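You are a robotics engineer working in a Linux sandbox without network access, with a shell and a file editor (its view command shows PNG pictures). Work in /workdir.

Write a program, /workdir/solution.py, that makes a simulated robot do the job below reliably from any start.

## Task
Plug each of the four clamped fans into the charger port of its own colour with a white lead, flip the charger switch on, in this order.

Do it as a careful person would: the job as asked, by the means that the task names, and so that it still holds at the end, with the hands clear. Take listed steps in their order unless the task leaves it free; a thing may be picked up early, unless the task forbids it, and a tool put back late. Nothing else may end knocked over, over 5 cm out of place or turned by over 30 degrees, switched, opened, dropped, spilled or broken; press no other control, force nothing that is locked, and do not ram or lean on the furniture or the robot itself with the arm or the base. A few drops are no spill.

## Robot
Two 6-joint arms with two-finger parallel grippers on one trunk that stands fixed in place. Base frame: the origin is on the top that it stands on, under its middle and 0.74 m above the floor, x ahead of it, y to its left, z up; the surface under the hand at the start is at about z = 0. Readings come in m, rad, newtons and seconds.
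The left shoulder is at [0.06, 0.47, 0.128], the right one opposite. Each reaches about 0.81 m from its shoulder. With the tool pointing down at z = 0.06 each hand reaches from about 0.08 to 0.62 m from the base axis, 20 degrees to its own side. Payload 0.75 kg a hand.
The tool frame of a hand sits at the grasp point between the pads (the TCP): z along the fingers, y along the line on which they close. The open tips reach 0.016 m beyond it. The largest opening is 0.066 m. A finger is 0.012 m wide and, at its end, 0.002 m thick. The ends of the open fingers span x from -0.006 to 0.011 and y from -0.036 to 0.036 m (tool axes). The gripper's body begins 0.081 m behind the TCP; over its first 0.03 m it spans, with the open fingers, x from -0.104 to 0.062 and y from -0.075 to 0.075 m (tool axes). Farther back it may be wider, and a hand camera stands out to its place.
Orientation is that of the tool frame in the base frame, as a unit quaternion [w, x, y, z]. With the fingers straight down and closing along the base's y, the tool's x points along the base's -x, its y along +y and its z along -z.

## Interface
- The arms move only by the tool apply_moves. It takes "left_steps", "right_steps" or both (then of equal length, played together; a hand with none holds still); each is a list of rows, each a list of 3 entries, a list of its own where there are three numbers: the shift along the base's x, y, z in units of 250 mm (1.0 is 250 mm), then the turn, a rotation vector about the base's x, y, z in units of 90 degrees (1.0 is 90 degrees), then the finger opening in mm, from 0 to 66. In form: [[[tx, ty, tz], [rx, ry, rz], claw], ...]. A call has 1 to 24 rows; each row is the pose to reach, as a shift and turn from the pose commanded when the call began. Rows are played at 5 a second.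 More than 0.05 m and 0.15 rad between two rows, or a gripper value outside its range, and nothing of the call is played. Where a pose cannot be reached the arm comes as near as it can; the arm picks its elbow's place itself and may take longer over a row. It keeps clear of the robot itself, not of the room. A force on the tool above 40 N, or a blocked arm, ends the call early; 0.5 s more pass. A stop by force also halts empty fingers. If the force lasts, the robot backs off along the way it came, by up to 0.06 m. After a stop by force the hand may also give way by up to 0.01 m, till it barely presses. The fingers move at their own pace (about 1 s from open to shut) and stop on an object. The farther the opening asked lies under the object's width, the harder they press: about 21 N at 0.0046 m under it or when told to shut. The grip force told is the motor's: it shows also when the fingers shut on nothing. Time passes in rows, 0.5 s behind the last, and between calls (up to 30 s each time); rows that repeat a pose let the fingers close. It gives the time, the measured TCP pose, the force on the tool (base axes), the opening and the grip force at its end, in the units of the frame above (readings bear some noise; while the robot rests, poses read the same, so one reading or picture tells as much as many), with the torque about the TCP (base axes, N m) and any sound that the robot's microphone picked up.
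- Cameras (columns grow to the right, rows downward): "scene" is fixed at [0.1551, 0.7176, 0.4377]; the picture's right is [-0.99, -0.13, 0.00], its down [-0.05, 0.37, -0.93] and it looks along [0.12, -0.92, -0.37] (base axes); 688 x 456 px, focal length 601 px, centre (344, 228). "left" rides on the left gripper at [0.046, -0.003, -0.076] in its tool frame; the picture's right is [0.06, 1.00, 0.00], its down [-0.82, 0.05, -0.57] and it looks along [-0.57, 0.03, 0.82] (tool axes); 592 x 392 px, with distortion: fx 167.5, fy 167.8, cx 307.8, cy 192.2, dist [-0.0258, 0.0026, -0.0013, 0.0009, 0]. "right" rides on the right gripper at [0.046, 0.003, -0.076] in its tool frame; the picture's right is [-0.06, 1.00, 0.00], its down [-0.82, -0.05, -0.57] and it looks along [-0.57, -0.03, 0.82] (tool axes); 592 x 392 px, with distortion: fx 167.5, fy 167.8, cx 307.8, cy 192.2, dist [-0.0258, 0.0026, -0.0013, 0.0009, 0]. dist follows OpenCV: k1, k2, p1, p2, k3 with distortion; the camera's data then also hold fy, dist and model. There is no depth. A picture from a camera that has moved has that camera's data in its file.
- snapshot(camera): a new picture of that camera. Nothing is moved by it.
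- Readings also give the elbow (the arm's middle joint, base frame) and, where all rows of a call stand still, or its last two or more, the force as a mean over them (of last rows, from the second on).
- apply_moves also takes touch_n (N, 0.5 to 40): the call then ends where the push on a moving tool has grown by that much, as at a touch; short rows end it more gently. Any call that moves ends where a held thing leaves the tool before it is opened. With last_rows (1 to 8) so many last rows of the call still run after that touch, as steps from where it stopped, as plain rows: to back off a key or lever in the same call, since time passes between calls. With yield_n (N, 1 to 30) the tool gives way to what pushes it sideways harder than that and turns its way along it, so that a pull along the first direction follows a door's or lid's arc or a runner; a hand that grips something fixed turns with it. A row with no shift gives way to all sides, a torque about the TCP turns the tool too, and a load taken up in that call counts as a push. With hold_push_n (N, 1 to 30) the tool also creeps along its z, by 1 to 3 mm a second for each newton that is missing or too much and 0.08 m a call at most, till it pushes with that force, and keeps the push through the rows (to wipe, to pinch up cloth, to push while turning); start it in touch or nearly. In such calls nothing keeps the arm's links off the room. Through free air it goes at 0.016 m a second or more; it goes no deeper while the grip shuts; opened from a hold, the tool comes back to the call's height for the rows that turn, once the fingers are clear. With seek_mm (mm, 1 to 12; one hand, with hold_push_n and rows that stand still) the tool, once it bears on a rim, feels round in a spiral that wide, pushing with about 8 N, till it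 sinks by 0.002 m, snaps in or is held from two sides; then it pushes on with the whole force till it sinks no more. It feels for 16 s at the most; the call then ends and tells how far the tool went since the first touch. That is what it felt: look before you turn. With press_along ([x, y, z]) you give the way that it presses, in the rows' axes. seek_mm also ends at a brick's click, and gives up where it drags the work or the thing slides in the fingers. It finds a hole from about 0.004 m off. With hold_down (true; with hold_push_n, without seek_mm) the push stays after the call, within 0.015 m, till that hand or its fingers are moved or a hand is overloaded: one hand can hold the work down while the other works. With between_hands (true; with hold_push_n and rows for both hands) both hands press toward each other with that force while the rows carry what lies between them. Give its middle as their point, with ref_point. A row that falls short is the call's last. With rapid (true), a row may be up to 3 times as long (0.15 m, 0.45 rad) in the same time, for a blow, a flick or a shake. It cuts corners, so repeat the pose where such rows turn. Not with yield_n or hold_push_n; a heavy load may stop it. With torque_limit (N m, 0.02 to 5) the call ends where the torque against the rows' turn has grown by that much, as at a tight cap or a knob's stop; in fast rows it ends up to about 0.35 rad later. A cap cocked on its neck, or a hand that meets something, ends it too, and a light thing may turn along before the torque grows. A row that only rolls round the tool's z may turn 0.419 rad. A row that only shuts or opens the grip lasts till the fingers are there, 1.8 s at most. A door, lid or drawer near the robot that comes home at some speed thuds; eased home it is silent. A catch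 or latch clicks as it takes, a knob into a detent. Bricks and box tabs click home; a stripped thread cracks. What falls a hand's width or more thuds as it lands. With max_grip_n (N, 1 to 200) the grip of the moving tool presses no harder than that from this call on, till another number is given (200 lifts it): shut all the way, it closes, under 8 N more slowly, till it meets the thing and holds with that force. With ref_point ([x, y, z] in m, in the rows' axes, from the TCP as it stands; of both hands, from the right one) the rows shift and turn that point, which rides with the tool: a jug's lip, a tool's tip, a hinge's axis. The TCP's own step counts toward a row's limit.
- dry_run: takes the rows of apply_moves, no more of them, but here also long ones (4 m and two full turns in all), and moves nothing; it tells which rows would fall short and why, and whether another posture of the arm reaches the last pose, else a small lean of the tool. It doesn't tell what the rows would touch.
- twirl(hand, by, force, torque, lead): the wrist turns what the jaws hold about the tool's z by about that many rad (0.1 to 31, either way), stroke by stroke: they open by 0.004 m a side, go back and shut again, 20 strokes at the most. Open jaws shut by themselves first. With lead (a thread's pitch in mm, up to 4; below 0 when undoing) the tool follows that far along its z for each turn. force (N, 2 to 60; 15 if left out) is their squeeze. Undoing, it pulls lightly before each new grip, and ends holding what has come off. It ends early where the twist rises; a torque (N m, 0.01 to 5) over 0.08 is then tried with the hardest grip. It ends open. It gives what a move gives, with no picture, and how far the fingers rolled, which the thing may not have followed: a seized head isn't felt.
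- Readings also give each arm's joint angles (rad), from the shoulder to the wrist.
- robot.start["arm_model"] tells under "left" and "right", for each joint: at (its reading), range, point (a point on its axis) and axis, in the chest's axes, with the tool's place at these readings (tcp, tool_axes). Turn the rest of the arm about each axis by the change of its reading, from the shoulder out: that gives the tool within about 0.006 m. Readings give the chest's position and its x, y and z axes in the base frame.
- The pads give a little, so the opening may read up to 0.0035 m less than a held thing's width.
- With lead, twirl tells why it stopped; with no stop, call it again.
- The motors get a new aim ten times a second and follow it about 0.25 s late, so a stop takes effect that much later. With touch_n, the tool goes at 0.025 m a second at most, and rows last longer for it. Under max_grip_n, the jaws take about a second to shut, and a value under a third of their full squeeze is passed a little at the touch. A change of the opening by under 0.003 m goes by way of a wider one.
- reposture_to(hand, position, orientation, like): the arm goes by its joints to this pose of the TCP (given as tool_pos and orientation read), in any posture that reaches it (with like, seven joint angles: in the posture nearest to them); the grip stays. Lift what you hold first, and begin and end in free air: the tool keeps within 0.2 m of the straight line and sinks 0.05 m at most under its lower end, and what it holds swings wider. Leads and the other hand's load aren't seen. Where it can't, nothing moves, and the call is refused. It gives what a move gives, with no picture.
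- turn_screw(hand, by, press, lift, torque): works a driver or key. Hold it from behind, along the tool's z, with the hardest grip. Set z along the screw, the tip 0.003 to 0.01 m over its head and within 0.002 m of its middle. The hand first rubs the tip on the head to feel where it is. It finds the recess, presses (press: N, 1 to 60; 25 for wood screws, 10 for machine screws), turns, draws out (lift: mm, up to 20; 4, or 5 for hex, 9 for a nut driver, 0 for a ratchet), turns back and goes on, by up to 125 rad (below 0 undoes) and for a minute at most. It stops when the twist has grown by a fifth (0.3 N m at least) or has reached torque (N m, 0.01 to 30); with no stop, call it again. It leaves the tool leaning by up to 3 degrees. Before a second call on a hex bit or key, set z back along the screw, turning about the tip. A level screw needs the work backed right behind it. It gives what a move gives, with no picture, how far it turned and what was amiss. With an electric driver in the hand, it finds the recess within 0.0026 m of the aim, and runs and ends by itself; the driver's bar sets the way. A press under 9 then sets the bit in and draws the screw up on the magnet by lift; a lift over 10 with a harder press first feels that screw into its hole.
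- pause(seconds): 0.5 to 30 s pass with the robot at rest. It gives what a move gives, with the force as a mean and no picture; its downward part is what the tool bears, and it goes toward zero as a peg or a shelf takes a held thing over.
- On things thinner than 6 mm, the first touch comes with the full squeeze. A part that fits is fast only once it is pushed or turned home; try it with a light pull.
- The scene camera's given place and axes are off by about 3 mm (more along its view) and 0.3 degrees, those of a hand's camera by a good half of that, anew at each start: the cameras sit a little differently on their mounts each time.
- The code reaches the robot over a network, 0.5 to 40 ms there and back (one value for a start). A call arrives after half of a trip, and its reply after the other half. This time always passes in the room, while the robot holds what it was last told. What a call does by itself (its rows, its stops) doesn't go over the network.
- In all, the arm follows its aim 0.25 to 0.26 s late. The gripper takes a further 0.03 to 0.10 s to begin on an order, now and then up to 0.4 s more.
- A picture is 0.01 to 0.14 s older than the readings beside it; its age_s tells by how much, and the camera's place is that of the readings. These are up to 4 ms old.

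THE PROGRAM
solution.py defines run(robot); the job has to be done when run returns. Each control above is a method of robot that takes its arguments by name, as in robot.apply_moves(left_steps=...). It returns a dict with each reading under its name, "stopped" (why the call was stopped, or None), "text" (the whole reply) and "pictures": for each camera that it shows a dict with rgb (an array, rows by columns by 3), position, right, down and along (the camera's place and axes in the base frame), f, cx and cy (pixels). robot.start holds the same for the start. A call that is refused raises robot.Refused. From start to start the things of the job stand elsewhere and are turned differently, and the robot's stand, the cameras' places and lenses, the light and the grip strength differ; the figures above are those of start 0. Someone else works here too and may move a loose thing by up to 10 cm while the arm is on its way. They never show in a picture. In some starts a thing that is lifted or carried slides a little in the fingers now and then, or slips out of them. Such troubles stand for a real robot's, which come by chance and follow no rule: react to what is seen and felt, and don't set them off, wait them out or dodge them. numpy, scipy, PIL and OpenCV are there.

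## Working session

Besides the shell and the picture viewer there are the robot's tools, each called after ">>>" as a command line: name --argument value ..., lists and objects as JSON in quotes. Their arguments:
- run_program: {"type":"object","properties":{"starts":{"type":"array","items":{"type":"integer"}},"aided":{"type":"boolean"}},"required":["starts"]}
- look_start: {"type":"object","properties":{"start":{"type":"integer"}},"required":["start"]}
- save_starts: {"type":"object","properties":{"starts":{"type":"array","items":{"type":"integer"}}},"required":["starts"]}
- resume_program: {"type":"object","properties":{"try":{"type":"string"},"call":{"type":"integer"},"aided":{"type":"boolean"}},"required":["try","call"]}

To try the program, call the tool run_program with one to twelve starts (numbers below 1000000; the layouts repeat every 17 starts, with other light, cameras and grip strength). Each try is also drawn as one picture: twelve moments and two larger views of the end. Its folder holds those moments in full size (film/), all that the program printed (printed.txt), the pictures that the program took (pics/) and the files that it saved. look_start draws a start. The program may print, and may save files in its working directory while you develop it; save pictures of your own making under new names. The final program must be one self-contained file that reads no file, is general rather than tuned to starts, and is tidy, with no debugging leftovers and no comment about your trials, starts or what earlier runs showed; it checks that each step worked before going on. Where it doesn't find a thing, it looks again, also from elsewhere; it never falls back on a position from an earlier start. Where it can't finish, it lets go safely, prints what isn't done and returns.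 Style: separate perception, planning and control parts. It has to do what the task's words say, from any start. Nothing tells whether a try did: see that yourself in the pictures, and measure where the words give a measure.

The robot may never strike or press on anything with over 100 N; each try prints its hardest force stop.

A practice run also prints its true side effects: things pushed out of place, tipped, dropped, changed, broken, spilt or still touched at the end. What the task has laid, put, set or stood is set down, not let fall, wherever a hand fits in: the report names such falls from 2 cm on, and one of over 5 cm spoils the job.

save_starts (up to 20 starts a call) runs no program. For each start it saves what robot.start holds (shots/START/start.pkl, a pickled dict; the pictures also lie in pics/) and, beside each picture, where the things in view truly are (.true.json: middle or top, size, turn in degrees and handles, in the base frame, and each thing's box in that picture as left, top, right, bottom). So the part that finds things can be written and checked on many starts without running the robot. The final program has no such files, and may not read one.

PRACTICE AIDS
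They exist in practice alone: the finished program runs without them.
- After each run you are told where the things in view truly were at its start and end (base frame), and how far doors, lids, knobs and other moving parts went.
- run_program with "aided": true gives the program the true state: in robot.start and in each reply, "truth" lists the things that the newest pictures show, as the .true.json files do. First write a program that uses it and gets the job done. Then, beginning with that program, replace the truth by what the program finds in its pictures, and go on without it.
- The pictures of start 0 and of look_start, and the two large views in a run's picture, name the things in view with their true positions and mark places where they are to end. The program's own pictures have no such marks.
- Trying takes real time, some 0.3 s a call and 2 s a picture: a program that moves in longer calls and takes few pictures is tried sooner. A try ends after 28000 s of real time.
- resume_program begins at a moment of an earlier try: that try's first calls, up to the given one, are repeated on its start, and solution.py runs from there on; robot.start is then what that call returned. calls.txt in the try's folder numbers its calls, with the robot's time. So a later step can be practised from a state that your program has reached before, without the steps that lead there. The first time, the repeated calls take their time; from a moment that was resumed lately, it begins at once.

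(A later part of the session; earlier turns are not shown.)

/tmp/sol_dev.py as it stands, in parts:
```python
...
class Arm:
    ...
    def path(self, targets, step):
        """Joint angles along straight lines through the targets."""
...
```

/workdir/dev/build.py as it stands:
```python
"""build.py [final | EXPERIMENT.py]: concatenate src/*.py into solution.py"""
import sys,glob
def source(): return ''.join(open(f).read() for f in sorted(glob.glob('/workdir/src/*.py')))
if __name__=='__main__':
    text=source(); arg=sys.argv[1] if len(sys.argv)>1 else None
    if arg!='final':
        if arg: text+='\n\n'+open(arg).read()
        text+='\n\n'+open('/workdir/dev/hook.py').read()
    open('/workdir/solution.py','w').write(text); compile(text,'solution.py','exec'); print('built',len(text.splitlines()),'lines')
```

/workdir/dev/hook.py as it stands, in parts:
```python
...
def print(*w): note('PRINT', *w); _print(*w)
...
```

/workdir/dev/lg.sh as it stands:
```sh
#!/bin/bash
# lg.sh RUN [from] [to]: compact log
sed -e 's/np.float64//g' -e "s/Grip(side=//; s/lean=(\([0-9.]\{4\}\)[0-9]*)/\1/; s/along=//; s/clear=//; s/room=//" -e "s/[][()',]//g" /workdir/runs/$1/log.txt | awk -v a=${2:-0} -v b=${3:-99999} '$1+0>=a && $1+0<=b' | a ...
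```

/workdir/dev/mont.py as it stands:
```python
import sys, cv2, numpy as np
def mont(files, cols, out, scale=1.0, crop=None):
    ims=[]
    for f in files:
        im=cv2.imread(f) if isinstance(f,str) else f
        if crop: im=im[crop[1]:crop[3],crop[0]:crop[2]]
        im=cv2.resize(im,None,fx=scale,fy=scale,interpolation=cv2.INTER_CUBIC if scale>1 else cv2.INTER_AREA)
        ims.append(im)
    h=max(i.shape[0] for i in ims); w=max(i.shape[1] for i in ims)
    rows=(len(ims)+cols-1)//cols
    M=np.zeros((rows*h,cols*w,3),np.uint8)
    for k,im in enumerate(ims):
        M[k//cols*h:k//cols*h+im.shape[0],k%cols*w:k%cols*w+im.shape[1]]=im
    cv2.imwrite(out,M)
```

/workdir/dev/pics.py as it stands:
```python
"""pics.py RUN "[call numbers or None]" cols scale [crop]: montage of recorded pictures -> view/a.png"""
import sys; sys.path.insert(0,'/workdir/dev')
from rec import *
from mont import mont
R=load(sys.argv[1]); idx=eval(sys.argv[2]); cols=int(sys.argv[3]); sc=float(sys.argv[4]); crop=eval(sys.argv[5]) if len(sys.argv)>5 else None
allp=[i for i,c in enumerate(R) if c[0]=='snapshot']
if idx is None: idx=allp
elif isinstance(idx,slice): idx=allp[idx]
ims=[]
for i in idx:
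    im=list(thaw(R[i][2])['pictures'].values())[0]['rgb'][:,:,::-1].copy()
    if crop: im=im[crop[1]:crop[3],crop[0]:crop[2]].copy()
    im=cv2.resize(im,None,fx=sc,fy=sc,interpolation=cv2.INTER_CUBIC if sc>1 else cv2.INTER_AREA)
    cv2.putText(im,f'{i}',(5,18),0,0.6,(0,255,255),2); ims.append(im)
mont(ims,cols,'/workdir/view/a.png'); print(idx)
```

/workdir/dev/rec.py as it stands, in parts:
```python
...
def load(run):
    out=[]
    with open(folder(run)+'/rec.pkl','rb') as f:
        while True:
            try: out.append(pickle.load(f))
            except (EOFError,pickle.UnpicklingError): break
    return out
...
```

```bash
cd /workdir; W=330 dev/lg.sh 013_start4 | head -150
```

```text
27 survey None {n: 0.312 0.144 6 0.89 w: 0.323 0.056 8 0.83} None {n: 0.371 -0.152 -14 0.82 w: 0.391 -0.064 -13 0.93} None {n: 0.367 -0.304 29 0.92 w: 0.324 -0.225 29 0.92} None {n: 0.387 0.073 -28 0.86 w: 0.346 -0.009 -23 0.93}
27 STEP pink narrow right 0.20 -3 1.3 4.5 None
29 fit 0.88 -0.8 0.1 0.6 13.6 -1.1 11.3
29 grip 0.0 right 0.20 -3 1.3 4.5
31 fit 0.89 -0.1 -0.1 0.3 -7.2 17.1 0.8
34 down 0.4 0.7 0.2 1.2 1.3 3.9
35 shut 0.0118 -0.1 2. 10.8
36 held 0.84 0. -0. -27.8 204 broad 0.84 0.1 -0.2 -36.5
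37 carried 0.0118 -0.1 0.7 2.5 None
39 held 0.82 0.1 -0.1 -2.5 355 broad 0.81 0.5 -0.7 -21.7
42 held 0.92 0. -0.1 5.4 393 broad 0.92 0.6 -0.8 -15.8
44 aim 0 0 -0.7 -0.3 -0.3
45 push 0.4/0.4 | 2.3/3.6 | 3.2/9.4 | 7.1/11.1 SNAP
52 seat pink narrow 0.94 -0.4 0.4 0.2 -6.9 18.3 3.2
66 survey None {n: 0.312 0.145 6 0.88 w: 0.323 0.056 8 0.85} pink narrow {w: 0.393 -0.067 6 0.95} None {n: 0.367 -0.304 28 0.92 w: 0.324 -0.225 29 0.91} None {n: 0.387 0.073 -28 0.84 w: 0.346 -0.009 -23 0.94}
66 STEP pink wide right 0.61 -3 1.3 4.5 None
69 fit 0.84 -1.3 0.3 0.4 -6.8 34.4 -3.3
69 grip 0.6 right 0.61 -3 1.3 4.5
71 fit 0.86 -0.5 -0. -0.2 1.7 56.7 -0.3
74 down -1.5 -0.4 -1.2 0. 1.9 2.4
75 shut 0.0158 0.7 2.9 7.5
76 held 0.92 2. 0.3 -118.4 258 broad 0.93 1.7 0.5 -115.4
77 carried 0.0158 0.5 2.3 3.1 None
79 held 0.96 0.1 -0.1 14.2 327 broad 0.96 0.4 -0.3 10.1
82 held 0.95 0.2 -0. -22.1 383 broad 0.95 0.3 -0. -23.6
84 aim 0 0 -1.6 0.5 -0.3
85 push 1.2/-0.9 | 2.0/2.0 | 2.9/7.4 | 5.0/9.5 | 7.1/5.1 | 9.8/9.5 SNAP
94 seat pink wide 0.81 0.1 0.4 0.2 -2.8 -8.6 10.3
108 survey None {n: 0.312 0.145 6 0.87 w: 0.323 0.056 8 0.85} pink wide narrow {} None {n: 0.367 -0.304 29 0.93 w: 0.324 -0.225 29 0.92} None {n: 0.386 0.073 -29 0.87 w: 0.346 -0.009 -23 0.82}
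108 STEP purple narrow left 0.20 1 1.3 3.0 None
110 fit 0.96 0.4 0.7 0.2 60. 14.9 -1.9
110 grip 0.0 left 0.20 -3 1.3 4.5
112 fit 0.92 -0.2 -0.1 0.5 4.4 14.8 -3. 
116 down -0.8 -0.3 0. 3.8 -6.6 -1.7
117 shut 0.0116 4.9 -6.7 1. 
118 held 0.81 0.6 -0.2 -31.3 182 broad 0.82 1.4 -1.3 -70.8
119 carried 0.0116 -5.1 3.9 -0.3 None
121 held 0.74 0.1 -0.1 -8.6 238 broad 0.75 0.8 -1.1 -43.8
124 held 0.88 0. -0.1 2.5 219 broad 0.88 0.7 -1.1 -29. 
126 aim 0 0 -1.7 0.1 -0. 
127 push 0.3/2.5 | 1.3/4.3 | 2.9/9.9 | 6.2/8.5 SNAP
134 seat purple narrow 0.94 -0.9 -0.4 0.1 -4.3 21.9 5.2
148 survey purple narrow {w: 0.329 0.059 -28 0.89} pink wide narrow {} None {n: 0.367 -0.304 28 0.93 w: 0.324 -0.225 29 0.92} None {n: 0.386 0.073 -29 0.86 w: 0.346 -0.009 -23 0.82}
148 STEP purple wide left 0.48 -3 1.3 4.5 None
151 fit 0.94 -0.9 -0. 0.2 -49.2 37.8 -8.1
151 grip 0.42 left 0.48 -3 1.3 4.5
153 fit 0.94 -0.1 0.2 -0.2 5.2 -0.2 1.4
156 down 0.4 -0.1 0.8 -3.1 6. 1.2
157 shut 0.0158 -2.8 6.8 0. 
158 held 0.92 1.3 -0.2 -41.9 164 broad 0.93 1.8 -0.6 -52.2
159 carried 0.0158 0.8 -2.5 4.4 None
161 held 0.94 0.1 -0.1 -3.9 296 broad 0.94 0.3 -0.3 -7.7
164 held 0.91 0.2 -0.2 -3.2 345 broad 0.91 0.5 -0.4 -9. 
167 aim 0 0 -1.3 -0.2 0.9
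168 push 1.6/7.7 | 2.6/7.5 | 4.2/15.6 | 5.0/17.2 | 7.6/12.5 | 9.5/21.2 SNAP
177 seat purple wide 0.79 0.3 0.1 0.3 3.9 24.8 -16.2
191 survey purple wide narrow {} pink wide narrow {} None {n: 0.367 -0.304 29 0.92 w: 0.324 -0.225 29 0.93} None {n: 0.387 0.073 -28 0.85 w: 0.346 -0.01 -23 0.81}
191 STEP yellow narrow left 0.20 -3 1.3 4.5 None
194 fit 0.93 -0.4 -0.5 0.2 -8.4 24.1 18.1
194 grip 0.0 left 0.20 -3 1.3 4.5
196 fit 0.9 -0.2 0.1 0.1 -3.6 1.9 -2.2
199 down -0.2 0.2 1.1 1.1 -2.2 3. 
200 shut 0.0117 -3.3 4. 2.7
201 held 0.84 0.2 -0.1 7.1 116 broad 0.84 0.5 -0.4 -1.5
202 carried 0.0117 -3. 3.5 0.8 None
204 held 0.83 0.1 -0.1 -65. 352 broad 0.84 0.5 -0.6 -90.5
207 held 0.91 -0. -0.1 -2.5 349 broad 0.91 0.2 -0.5 -16. 
209 aim 0 0 -1.4 0.6 0.7
210 push 0.8/2.5 | 1.3/5.9 | 2.6/7.8 | 3.7/10.2 | 6.8/15.0 SNAP
218 seat yellow narrow 0.91 -0.3 -0.3 0. 2.9 21.6 4.6
228 survey purple wide narrow {} pink wide narrow {} None {n: 0.367 -0.304 29 0.92 w: 0.324 -0.225 29 0.91} yellow narrow {w: 0.346 -0.009 -23 0.8}
228 STEP yellow wide right 0.20 -3 1.3 4.5 None
230 fit 0.77 -0.3 -0.2 0. 28.4 32.1 3.7
230 grip 5.95 right 0.20 -3 1.3 4.5
232 fit 0.81 -0.4 0.1 0.3 -3.8 6.7 -15.6
238 down -0.8 -1.2 -1. 4.7 4. 7.3
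239 shut 0.0169 0.4 -1.4 11.4
240 held 0.65 0.6 -0. -32.1 143 broad 0.65 0.8 -0.3 -43.2
240 slid 0.67 0.8 0.3 -0.3 0.4 -39.1 7.5
241 carried 0.0168 1.3 2. 3.9 None
243 held 0.81 0.2 -0.1 -18.5 225 broad 0.81 0.4 -0.4 -30.7
246 held 0.85 0. -0.1 2.6 240 broad 0.85 0.3 -0.5 -10.9
248 aim 0 0 -2.5 0.4 -0.3
249 push 0.0/-0.8 | 1.2/2.1 | 2.3/4.4 | 3.7/6.5 | 5.0/6.4 | 6.7/6.5 SNAP
258 seat yellow wide 0.67 -2. 0.7 0. -9.1 7.2 -18.5
267 survey purple wide narrow {} pink wide narrow {} None {n: 0.367 -0.304 29 0.93 w: 0.324 -0.225 29 0.92} yellow wide narrow {}
267 STEP blue wide right 0.20 -3 1.3 4.5 None
269 fit 0.82 -0.6 0. 0.6 -50.8 12.6 -8.9
269 grip 0.0 right 0.20 -3 1.3 4.5
271 fit 0.88 -0.3 -0.1 0.3 6.9 18.1 4.8
274 down -0.6 0.4 0.1 0.6 1.1 3.5
275 shut 0.0158 -1.8 -0.7 4.7
276 held 0.71 0.6 -0.1 -19.9 39 broad 0.72 0.9 -0.4 -31.3
277 carried 0.0158 1.4 2.2 3.1 None
279 held 0.66 0.2 -0.2 -16.2 250 broad 0.66 0.5 -0.6 -30.8
279 slid 0.66 0.5 -0.1 -0.5 -1. -28.6 2.5
282 held 0.89 0.1 -0.1 -2.2 302 broad 0.89 0.3 -0.5 -13. 
284 aim 0 0 -1.2 0.3 0.6
285 push 0.1/0.2 | 1.3/2.3 | 2.9/6.0 | 4.0/7.2 | 8.0/8.2 SNAP
293 seat blue wide 0.76 -0.8 0.5 0.4 -3.1 3. 9.9
298 survey purple wide narrow {} pink wide narrow {} blue wide {n: 0.371 -0.294 -38 0.92} yellow wide narrow {}
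298 STEP blue narrow right 0.20 1 1.3 4.5 None
300 fit 0.91 -0.5 -0.3 0.3 26.8 14.4 -7. 
300 grip 0.0 right 0.20 -3 1.3 4.5
302 fit 0.91 -0.3 0. 0.2 -1.5 13.4 0.8
305 down 0.9 -0.2 0.5 1.5 1.4 3.4
306 shut 0.012 -2.2 -1.6 5.4
307 held 0.8 -0.3 -0. -27.1 69 broad 0.8 0.1 -0.4 -42.5
308 carried 0.012 -0.1 0.4 2.7 None
310 held 0.78 0. -0. -8.4 170 broad 0.78 0.1 -0.1 -11.8
313 held 0.91 -0.1 -0. 3.5 154 broad 0.9 0.1 -0.2 0.1
315 aim 0 0 -2.2 0.3 -0.2
316 push 0.9/2.8 | 1.6/5.4 | 3.4/10.2 | 7.1/13.7 SNAP
323 seat blue narrow 0.91 -0.4 0.3 0.2 0.7 20.2 -7.3
333 seat purple wide 0.71 0.3 0.4 -0. 2.2 15.4 -23.3
333 seat purple narrow 0.82 -1.2 -0.7 -0.1 -3.2 -2.9 30.8
333 seat pink wide 0.0 0. 0. 0. 0. 0. 0.
335 seat pink wide 0.02 0.6 0.6 0. 0.2 0. -42.3
339 seat pink wide 0.02 -0.6 0.1 -0. -0.4 -0.6 -2. 
343 seat pink wide 0.05 -0.5 -0.3 0. -0. -0.7 42.5
343 PRINT The wide plug is not in the pink socket.
343 seat pink narrow 0.93 -0.4 1. 0.1 -1.9 -6.9 -23.1
343 seat blue narrow 0.85 -0.1 0.6 -0. 2.2 -9.2 -18. 
343 seat blue wide 0.71 -0.5 -0.1 -0. -0.2 -3. 26.5
343 seat yellow wide 0.61 -2.7 0.6 -0. -5.8 -26. -17.2
347 seat yellow wide 0.63 -2.9 0.6 0.2 -1.5 -55.8 -13.3
350 seat yellow wide 0.58 -2.6 -0.1 0.1 1. -31.1 8.6
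353 seat yellow wide 0.66 -2.4 1.3 -0.1 -7.1 -33.8 -31.3
353 seat yellow narrow 0.95 -0.5 -0.2 -0. -4.3 -2.8 -12.1
363 survey purple wide narrow {} pink narrow {w: 0.434 0.034 96 0.72} blue narrow wide {} yellow wide narrow {}
363 PRINT Stopped: no plug lies where it can be taken
364 PRINT Not done: the pink fan is not connected; the charger is not switched on.
364 PRINT calls 364 real s 619 cpu 107
```

```bash
cd /workdir; export OMP_NUM_THREADS=1 OPENBLAS_NUM_THREADS=1; python - <<'E'
import sys; sys.path.insert(0,'dev')
from rec import *
R=load('013_start4')
for i,c in enumerate(R):
    t=c[2].get('text','')
    if 'heard' in t: print(i,c[0],[l for l in t.split('\n') if 'heard' in l])
print([ (i,c[1]['camera'][0]) for i,c in enumerate(R) if c[0]=='snapshot'])
E
python dev/pics.py 013_start4 "[94,134,164,177,207,218,246,258]" 3 0.85
```

```text
48 apply_moves ['heard: snap']
90 apply_moves ['heard: snap']
130 apply_moves ['heard: snap']
173 apply_moves ['heard: snap']
214 apply_moves ['heard: snap']
241 apply_moves ['heard: pop']
254 apply_moves ['heard: snap']
289 apply_moves ['heard: snap']
319 apply_moves ['heard: snap']
[(3, 'r'), (5, 'r'), (7, 'r'), (10, 'l'), (12, 'l'), (14, 'l'), (16, 'l'), (18, 'l'), (21, 'r'), (23, 'r'), (25, 'r'), (27, 'r'), (29, 'r'), (31, 'r'), (36, 'r'), (39, 'r'), (42, 'r'), (52, 'r'), (55, 'r'), (57, 'r'), (59, 'r'), (61, 'r'), (64, 'l'), (66, 'l'), (69, 'r'), (71, 'r'), (76, 'r'), (79, 'r'), (82, 'r'), (94, 'r'), (97, 'r'), (99, 'r'), (101, 'r'), (103, 'r'), (106, 'l'), (108, 'l'), (110, 'l'), (112, 'l'), (118, 'l'), (121, 'l'), (124, 'l'), (134, 'l'), (137, 'l'), (139, 'l'), (142, 'r'), (144, 'r'), (146, 'r'), (148, 'r'), (151, 'l'), (153, 'l'), (158, 'l'), (161, 'l'), (164, 'l'), (177, 'l'), (180, 'l'), (182, 'l'), (185, 'r'), (187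, 'r'), (189, 'r'), (191, 'r'), (194, 'l'), (196, 'l'), (201, 'l'), (204, 'l'), (207, 'l'), (218, 'l'), (222, 'r'), (224, 'r'), (226, 'r'), (228, 'r'), (230, 'r'), (232, 'r'), (240, 'r'), (243, 'r'), (246, 'r'), (258, 'r'), (261, 'r'), (263, 'r'), (265, 'r'), (267, 'r'), (269, 'r'), (271, 'r'), (276, 'r'), (279, 'r'), (282, 'r'), (293, 'r'), (296, 'r'), (298, 'r'), (300, 'r'), (302, 'r'), (307, 'r'), (310, 'r'), (313, 'r'), (323, 'r'), (326, 'r'), (328, 'r'), (331, 'l'), (333, 'l'), (335, 'l'), (339, 'r'), (343, 'l'), (347, 'r'), (350, 'r'), (353, 'r'), (356, 'r'), (358, 'r'), (361, 'l'), (363, 'l')]
[94, 134, 164, 177, 207, 218, 246, 258]
```

View /workdir/view/a.png

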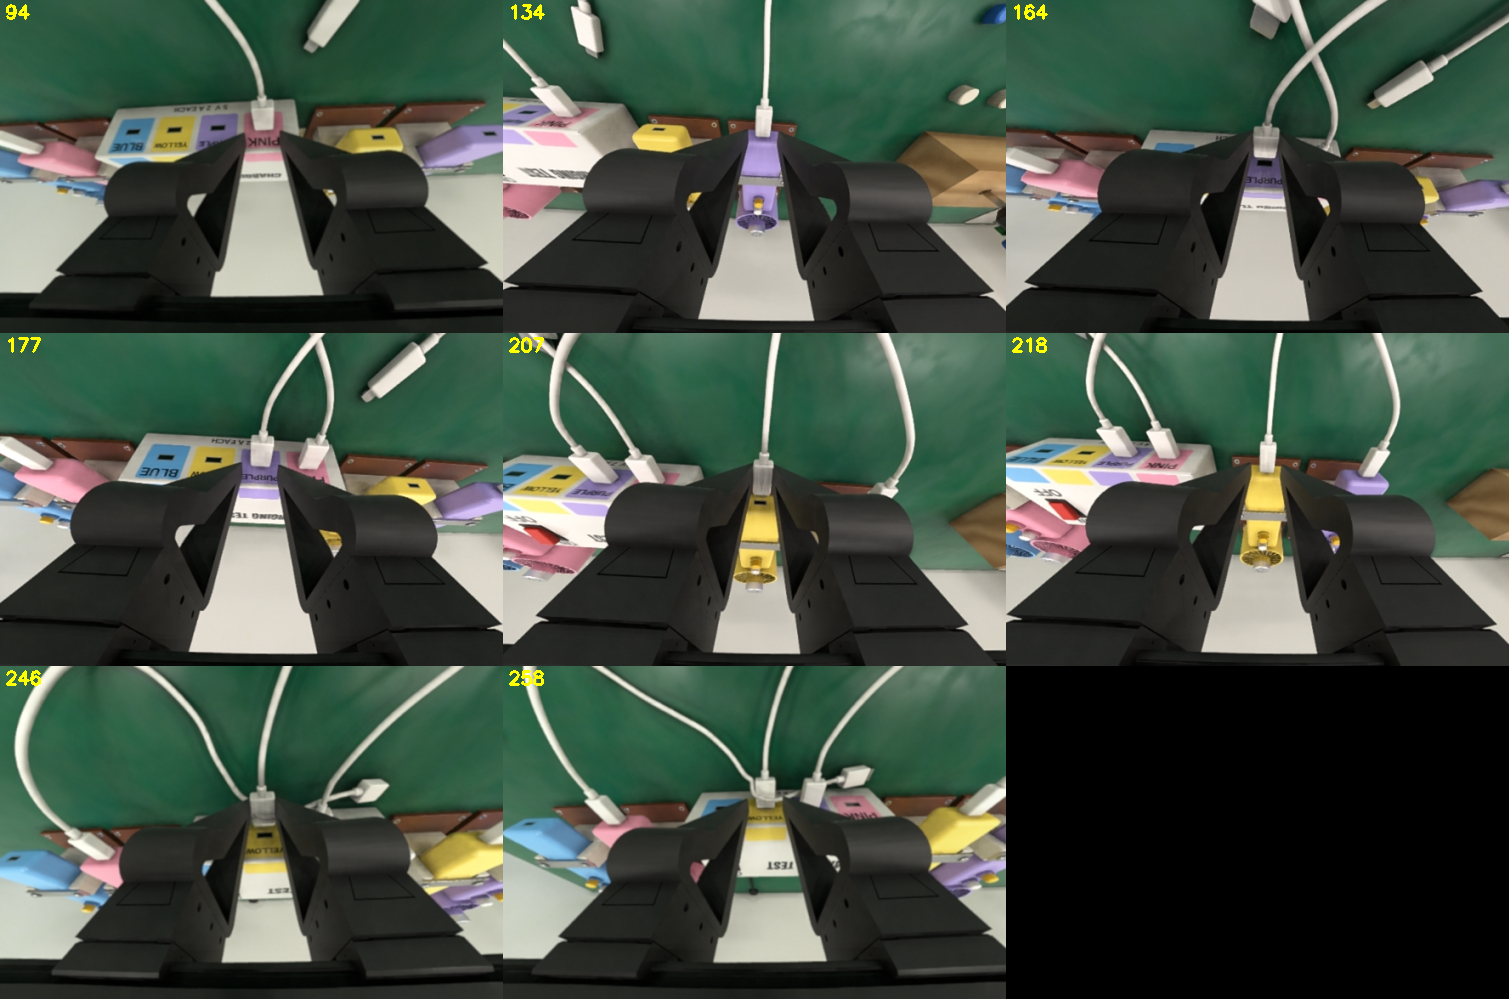

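```bash
cd /workdir; export OMP_NUM_THREADS=1 OPENBLAS_NUM_THREADS=1; python dev/pics.py 013_start4 "[224,226,230,232,240,243]" 2 1.3; W=330 dev/lg.sh 013_start2 | grep -E "STEP|PRINT|grip|shut|survey"; python - <<'E'
import sys; sys.path.insert(0,'dev')
from rec import *
import glob
for r in sorted(glob.glob('runs/013*')):
  R=load(r.split('/')[1])
  print(r,[(i,l[7:]) for i,c in enumerate(R) for l in c[2].get('text','').split('\n') if 'heard' in l and l!='heard: snap'], [(i,c[2]['stopped']) for i,c in enumerate(R) if c[2].get('stopped')])
E
```

```text
[224, 226, 230, 232, 240, 243]
27 survey None {n: 0.438 0.248 -28 0.92 w: 0.397 0.168 -28 0.94} None {n: 0.429 -0.387 31 0.9 w: 0.381 -0.31 32 0.9} None {n: 0.352 -0.2 -31 0.79 w: 0.4 -0.125 -32 0.88} None {n: 0.344 -0.07 -27 0.89 w: 0.302 -0.151 -25 0.77}
27 STEP pink narrow right 0.20 -3 1.3 4.5 None
29 grip 0.0 right 0.20 -3 1.3 4.5
35 shut 0.0115 0.9 3.1 7.7
65 survey None {n: 0.439 0.247 -28 0.89 w: 0.397 0.168 -27 0.95} None {n: 0.429 -0.387 32 0.9 w: 0.381 -0.311 32 0.89} pink narrow {w: 0.401 -0.131 -2 0.91} None {n: 0.343 -0.07 -27 0.9 w: 0.303 -0.15 -27 0.7}
65 STEP pink wide right 0.20 -3 1.3 4.5 None
68 grip 0.11 right 0.20 -3 1.3 4.5
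74 shut 0.016 1. 1.8 8.7
106 survey None {n: 0.439 0.248 -28 0.91 w: 0.397 0.168 -28 0.95} None {n: 0.429 -0.388 32 0.92 w: 0.381 -0.311 32 0.91} pink wide narrow {} None {n: 0.343 -0.07 -27 0.79 w: 0.303 -0.151 -27 0.72}
106 STEP yellow wide right 0.20 -7 1.3 3.0 None
109 grip 0.4 right 0.20 -7 1.3 4.5
117 shut 0.016 -0.6 1. 5.8
150 survey None {n: 0.438 0.248 -28 0.9 w: 0.396 0.168 -28 0.95} None {n: 0.429 -0.388 32 0.92 w: 0.381 -0.311 32 0.91} pink wide narrow {} yellow wide {}
163 survey None {n: 0.439 0.247 -27 0.94 w: 0.396 0.168 -28 0.96} None {n: 0.429 -0.388 32 0.87 w: 0.381 -0.311 32 0.91} pink wide narrow {} yellow wide {n: 0.344 -0.07 -30 0.8}
163 STEP yellow narrow left 0.34 -3 1.3 4.5 None
166 grip 6.21 left 0.34 -3 1.3 4.5
172 shut 0.0123 0.1 -1.3 6.7
201 survey None {n: 0.439 0.248 -29 0.91 w: 0.397 0.168 -28 0.95} None {n: 0.429 -0.387 32 0.89 w: 0.381 -0.311 32 0.88} pink wide narrow {} yellow wide narrow {}
201 STEP blue wide right 0.20 -3 4.4 4.5 None
203 grip 0.44 right 0.20 -7 1.3 4.5
209 shut 0.0157 2.2 1.5 8.1
249 survey None {n: 0.439 0.248 -28 0.91 w: 0.396 0.168 -28 0.97} blue wide {n: 0.428 -0.373 -38 0.88} pink wide narrow {} yellow wide narrow {}
249 STEP blue narrow right 0.61 -7 1.3 4.5 None
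252 grip 0.95 right 0.61 -3 1.3 4.5
258 shut 0.0119 1. 2.2 8.7
283 survey None {n: 0.438 0.248 -28 0.92 w: 0.396 0.168 -28 0.96} blue wide narrow {} pink wide narrow {} yellow wide narrow {}
283 STEP purple wide left 0.20 1 1.3 4.5 0.367 0.076 0.005
285 grip 0.0 left 0.20 -3 1.3 4.5
291 shut 0.0159 0.2 -1.3 7.7
309 survey None {n: 0.436 0.238 20 0.9 w: 0.371 0.078 2 0.6} blue wide narrow {} pink wide narrow {} yellow wide narrow {}
309 STEP purple narrow left 0.20 -3 1.3 4.5 None
312 grip 0.0 left 0.20 -3 1.3 4.5
318 shut 0.012 -0.1 -0.8 6.9
362 survey purple narrow {w: 0.37 0.078 4 0.61} blue wide narrow {} pink wide narrow {} yellow wide narrow {}
362 STEP purple wide right 0.61 -3 1.3 4.5 None
364 grip 7.05 right 0.61 -3 1.3 4.5
370 shut 0.0156 -0.3 4.4 6.6
408 PRINT The wide plug is not in the pink socket.
417 PRINT The narrow plug is not in the pink socket.
430 survey purple wide narrow {} blue wide narrow {} pink {n: 0.374 -0.131 43 0.83 w: 0.42 0.012 -6 0.86} yellow wide narrow {}
430 STEP pink narrow right 0.20 -3 4.4 4.5 None
433 grip 0.0 right 0.20 -3 1.3 4.5
439 shut 0.0118 -1. 1. 9.3
467 survey purple wide narrow {} blue wide narrow {} pink narrow {w: 0.419 0.012 4 0.9} yellow wide narrow {}
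467 STEP pink wide right 0.34 -3 1.3 4.5 None
470 grip 0.28 right 0.34 -3 1.3 4.5
478 shut 0.0158 -4.1 -4. 3.4
521 PRINT All four fans are connected and the charger is on.
521 PRINT calls 521 real s 872 cpu 120
runs/013_start13 [(381, 'click')] []
runs/013_start2 [(174, 'pop, pop'), (517, 'click')] []
runs/013_start3 [(426, 'click')] []
runs/013_start4 [(241, 'pop')] []
runs/013_start5 [] [(201, 'stopped in row 11 (left hand): the force on the tool passed its limit at 40 N (the readings are from after the stop); the commanded pose is now the measured one')]
runs/013_start7 [(397, 'click')] []
```

View /workdir/view/a.png

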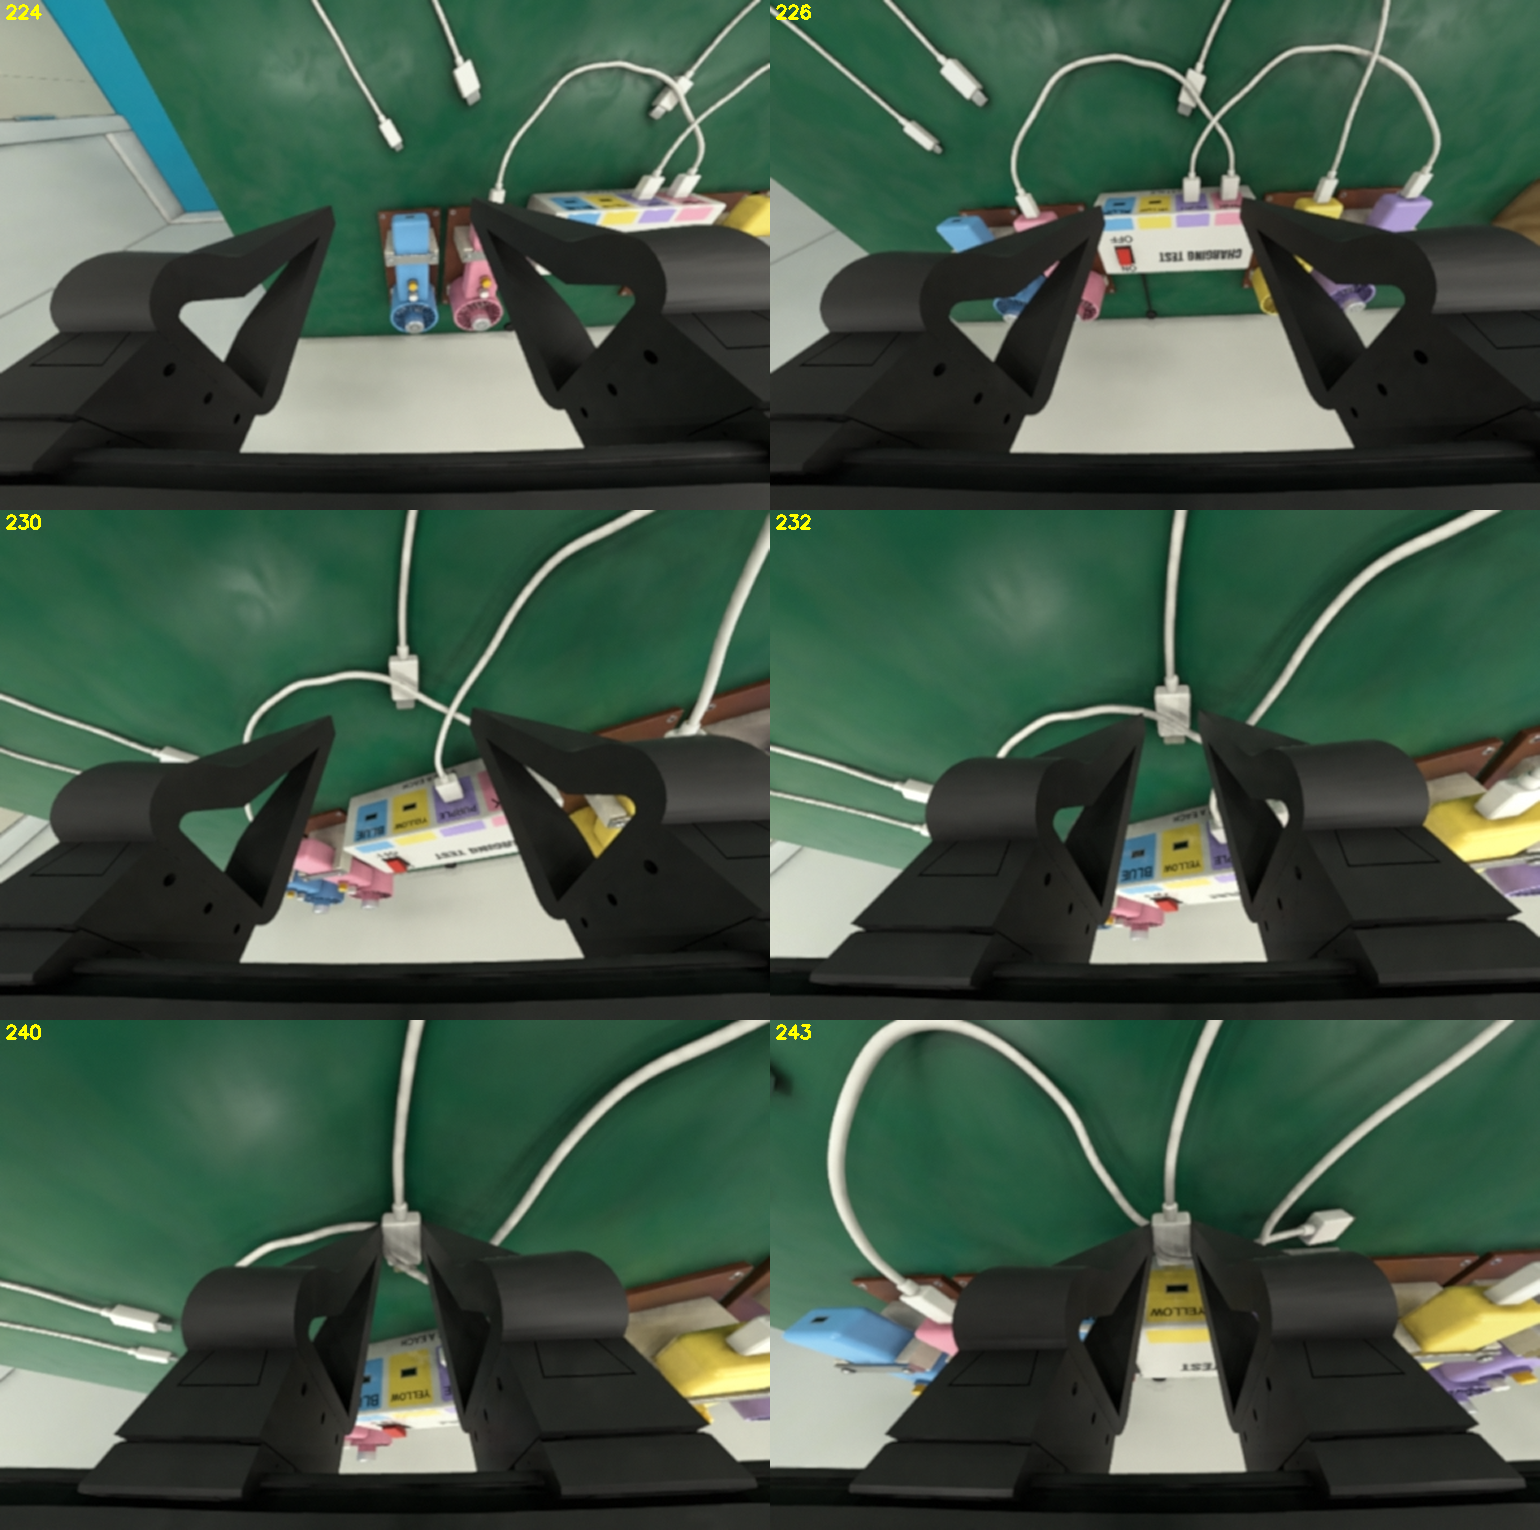

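```bash
cd /workdir; export OMP_NUM_THREADS=1 OPENBLAS_NUM_THREADS=1; W=330 dev/lg.sh 013_start5 | tail -42; W=330 dev/lg.sh 013_start2 283 400; python dev/pics.py 013_start2 "[166,168,173,285,287,292,305,307,309,364,366,371]" 3 0.85 
```

```text
85 push 1.0/-0.7 | 2.4/2.7 | 3.2/3.1 | 4.9/9.0 | 7.5/8.9 | 8.4/2.8 SNAP
94 seat pink wide 0.79 -0.3 0.3 0. 4.4 20.4 24.1
108 survey None {n: 0.419 -0.381 37 0.95 w: 0.365 -0.309 37 0.95} None {n: 0.415 0.176 7 0.93 w: 0.426 0.087 7 0.87} pink narrow wide {} None {n: 0.369 0.086 178 0.78 w: 0.362 -0.003 -4 0.86}
108 STEP purple narrow left 0.20 -3 1.3 4.5 None
110 fit 0.94 -0.1 0.2 0. 5.6 8.9 -6.7
110 grip 0.0 left 0.20 -3 1.3 4.5
112 fit 0.95 0.4 0. -0. -2.6 21.1 1.7
115 down 0.3 0.4 -0. 2. -2. 2.7
116 shut 0.0119 0.9 -2.1 8.5
117 held 0.84 0.4 -0.1 -34.3 113 broad 0.85 0.8 -0.6 -52.4
118 carried 0.0119 -0.6 0. 0.7 None
120 held 0.83 0.1 -0.1 -4.2 273 broad 0.83 0.4 -0.6 -19.7
123 held 0.93 0. -0.1 2.6 250 broad 0.94 0.4 -0.6 -12.5
125 aim 0 0 -3.1 0.4 -0.9
126 push -0.1/2.1 | 1.2/3.1 | 1.4/5.1 | 1.4/11.9 | 1.6/13.7 | 1.6/18.1
134 held 0.83 0.1 -0.1 -15.5 259 broad 0.83 0.6 -0.7 -35.8
137 held 0.93 0. -0.1 3.9 241 broad 0.93 0.4 -0.7 -10.5
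142 aim 0 0 -1.5 -0.4 -1.2
143 push 0.8/1.0 | 1.6/4.2 | 2.1/12.3 | 4.8/11.5 | 8.0/15.6 SNAP
151 seat purple narrow 0.96 -0.3 -0.4 0. -17.3 14.7 -0.3
165 survey None {n: 0.419 -0.381 37 0.95 w: 0.365 -0.309 37 0.96} purple narrow {w: 0.427 0.087 7 0.88} pink narrow wide {} None {n: 0.369 0.086 -3 0.81 w: 0.361 -0.003 -4 0.85}
165 STEP purple wide left 0.61 -7 1.3 3.0 None
168 fit 0.77 -0.3 0.7 0.4 12.8 -1.8 -5.6
168 grip 2.91 left 0.61 -3 1.3 3.0
170 fit 0.77 0. -0.2 -0.1 7.9 9. 0.8
173 down -1. -0.2 -0.5 -3.1 4.1 2.6
174 shut 0.0159 -3.5 7.2 0.8
175 held 0.88 0.2 -0.3 -23.2 173 broad 0.89 0.9 -0.6 -33.3
176 carried 0.0159 1.2 -2.9 2.4 None
178 held 0.95 0.1 -0.2 14.1 327 broad 0.96 0.6 -0.5 7.5
181 held 0.92 0.4 -0.1 -15.8 400 broad 0.92 0.8 -0.4 -21. 
183 aim 0 0 -1.2 -0.1 0.7
184 push 0.8/3.5 | 1.0/5.4 | 1.2/4.1 | 1.4/16.6
190 held 0.95 0.1 0.1 -35.9 331 broad 0.95 -0.1 0.2 -33.8
193 held 0.94 -0.1 0.1 -13.4 390 broad 0.94 -0.3 0.2 -11.5
196 aim 0 0 -1.3 -0.3 0.8
197 push 0.8/1.2 | 1.3/4.1 | 1.4/7.3 | 1.5/11.3 | 9.4/0.5 SNAP
203 PRINT Trying again: the left arm cant reach 0.43 -0.07 0.08
203 PRINT Stopped: the left arm cant reach 0.43 -0.07 0.08
205 PRINT Not done: the purple fan is not connected; the yellow fan is not connected; the blue fan is not connected; the charger is not switched on.
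205 PRINT calls 205 real s 332 cpu 50

283 survey None {n: 0.438 0.248 -28 0.92 w: 0.396 0.168 -28 0.96} blue wide narrow {} pink wide narrow {} yellow wide narrow {}
283 STEP purple wide left 0.20 1 1.3 4.5 0.367 0.076 0.005
285 fit 0.96 0.4 0. -0.3 22.7 25.2 1.7
285 grip 0.0 left 0.20 -3 1.3 4.5
287 fit 0.96 0.1 -0. 0.3 -5.3 14.9 -2.5
290 down -0. -0.3 -0. 0.8 -0.9 3.1
291 shut 0.0159 0.2 -1.3 7.7
292 held 0.74 0.6 -0.4 -37.1 50 broad 0.79 1.7 -1.9 -98.2
293 carried 0.0159 0.6 -1.9 4. None
309 survey None {n: 0.436 0.238 20 0.9 w: 0.371 0.078 2 0.6} blue wide narrow {} pink wide narrow {} yellow wide narrow {}
309 STEP purple narrow left 0.20 -3 1.3 4.5 None
312 fit 0.93 -0.6 -0.3 0.1 -5.4 -1.5 -5. 
312 grip 0.0 left 0.20 -3 1.3 4.5
314 fit 0.94 0.7 0.3 0. 6.8 28.6 4.2
317 down -0.3 0.1 -0.7 0.7 -1.7 2.3
318 shut 0.012 -0.1 -0.8 6.9
319 held 0.81 0.2 -0.2 -43. 124 broad 0.83 1. -1.3 -86.3
320 carried 0.012 -0.8 1.7 3.1 None
322 held 0.77 0.1 -0.2 -22.8 282 broad 0.79 0.9 -1.4 -67.2
325 held 0.9 0.1 -0.2 -0.2 253 broad 0.91 0.9 -1.5 -43. 
330 aim 0 0 -1. -0.1 -0. 
331 push 1.1/1.1 | 1.4/4.7 | 1.5/7.3 | 1.3/10.4 | 1.5/21.6
338 held 0.81 -0.1 -0.2 31. 254 broad 0.82 0.5 -1.2 5.6
341 held 0.91 0.1 -0.2 0.2 273 broad 0.92 0.7 -1. -27.9
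343 aim 0 0 -1.3 0.1 0.4
344 push 0.9/2.4 | 1.7/5.3 | 1.9/8.6 | 3.2/11.8 | 7.4/12.9 SNAP
352 seat purple narrow 0.96 -0.1 -0.3 0.1 2.9 19.2 0. 
362 survey purple narrow {w: 0.37 0.078 4 0.61} blue wide narrow {} pink wide narrow {} yellow wide narrow {}
362 STEP purple wide right 0.61 -3 1.3 4.5 None
364 fit 0.61 -0.9 0.3 0.9 -10.8 -0.8 -10.2
364 grip 7.05 right 0.61 -3 1.3 4.5
366 fit 0.54 -0.7 -0.2 0.1 -1. 9.2 -0.6
369 down 0.5 0.4 -0.6 -4.9 -10.4 4.7
370 shut 0.0156 -0.3 4.4 6.6
371 held 0.75 -0.3 -0.5 -79.2 85 broad 0.77 0.6 -1. -95.1
372 carried 0.0157 1. 3.2 3.1 None
374 held 0.94 0.6 -0.1 -20.7 292 broad 0.95 1. -0.3 -26.8
377 held 0.94 0.3 -0.1 -14. 337 broad 0.94 0.5 -0.2 -17.7
379 aim 0 0 -2.2 0.4 -0.2
380 push 0.1/1.7 | 1.3/5.1 | 3.4/7.3 | 4.3/10.5 | 8.5/11.4 SNAP
388 seat purple wide 0.78 -0.1 0.5 0.4 1.8 -7.2 -1.3
398 seat purple wide 0.73 0. 0.6 0.1 0.8 -13.3 -13.7
398 seat purple narrow 0.86 -0. -0.4 -0.1 -0.8 5.5 8. 
398 seat blue wide 0.63 0. -0.1 0. -4.7 -25.1 13.1
398 seat blue narrow 0.87 0.2 0.1 0. 2. -7.2 -14.1
398 seat pink wide 0.05 0.6 0. 0. -0.3 0.5 2.4
Traceback (most recent call last):
  File "/workdir/dev/pics.py", line 11, in <module>
    im=list(thaw(R[i][2])['pictures'].values())[0]['rgb'][:,:,::-1].copy()
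       ~~~~~~~~~~~~~~~~~~~~~~~~~~~~~~~~~~~~~~~~^^^
IndexError: list index out of range
```

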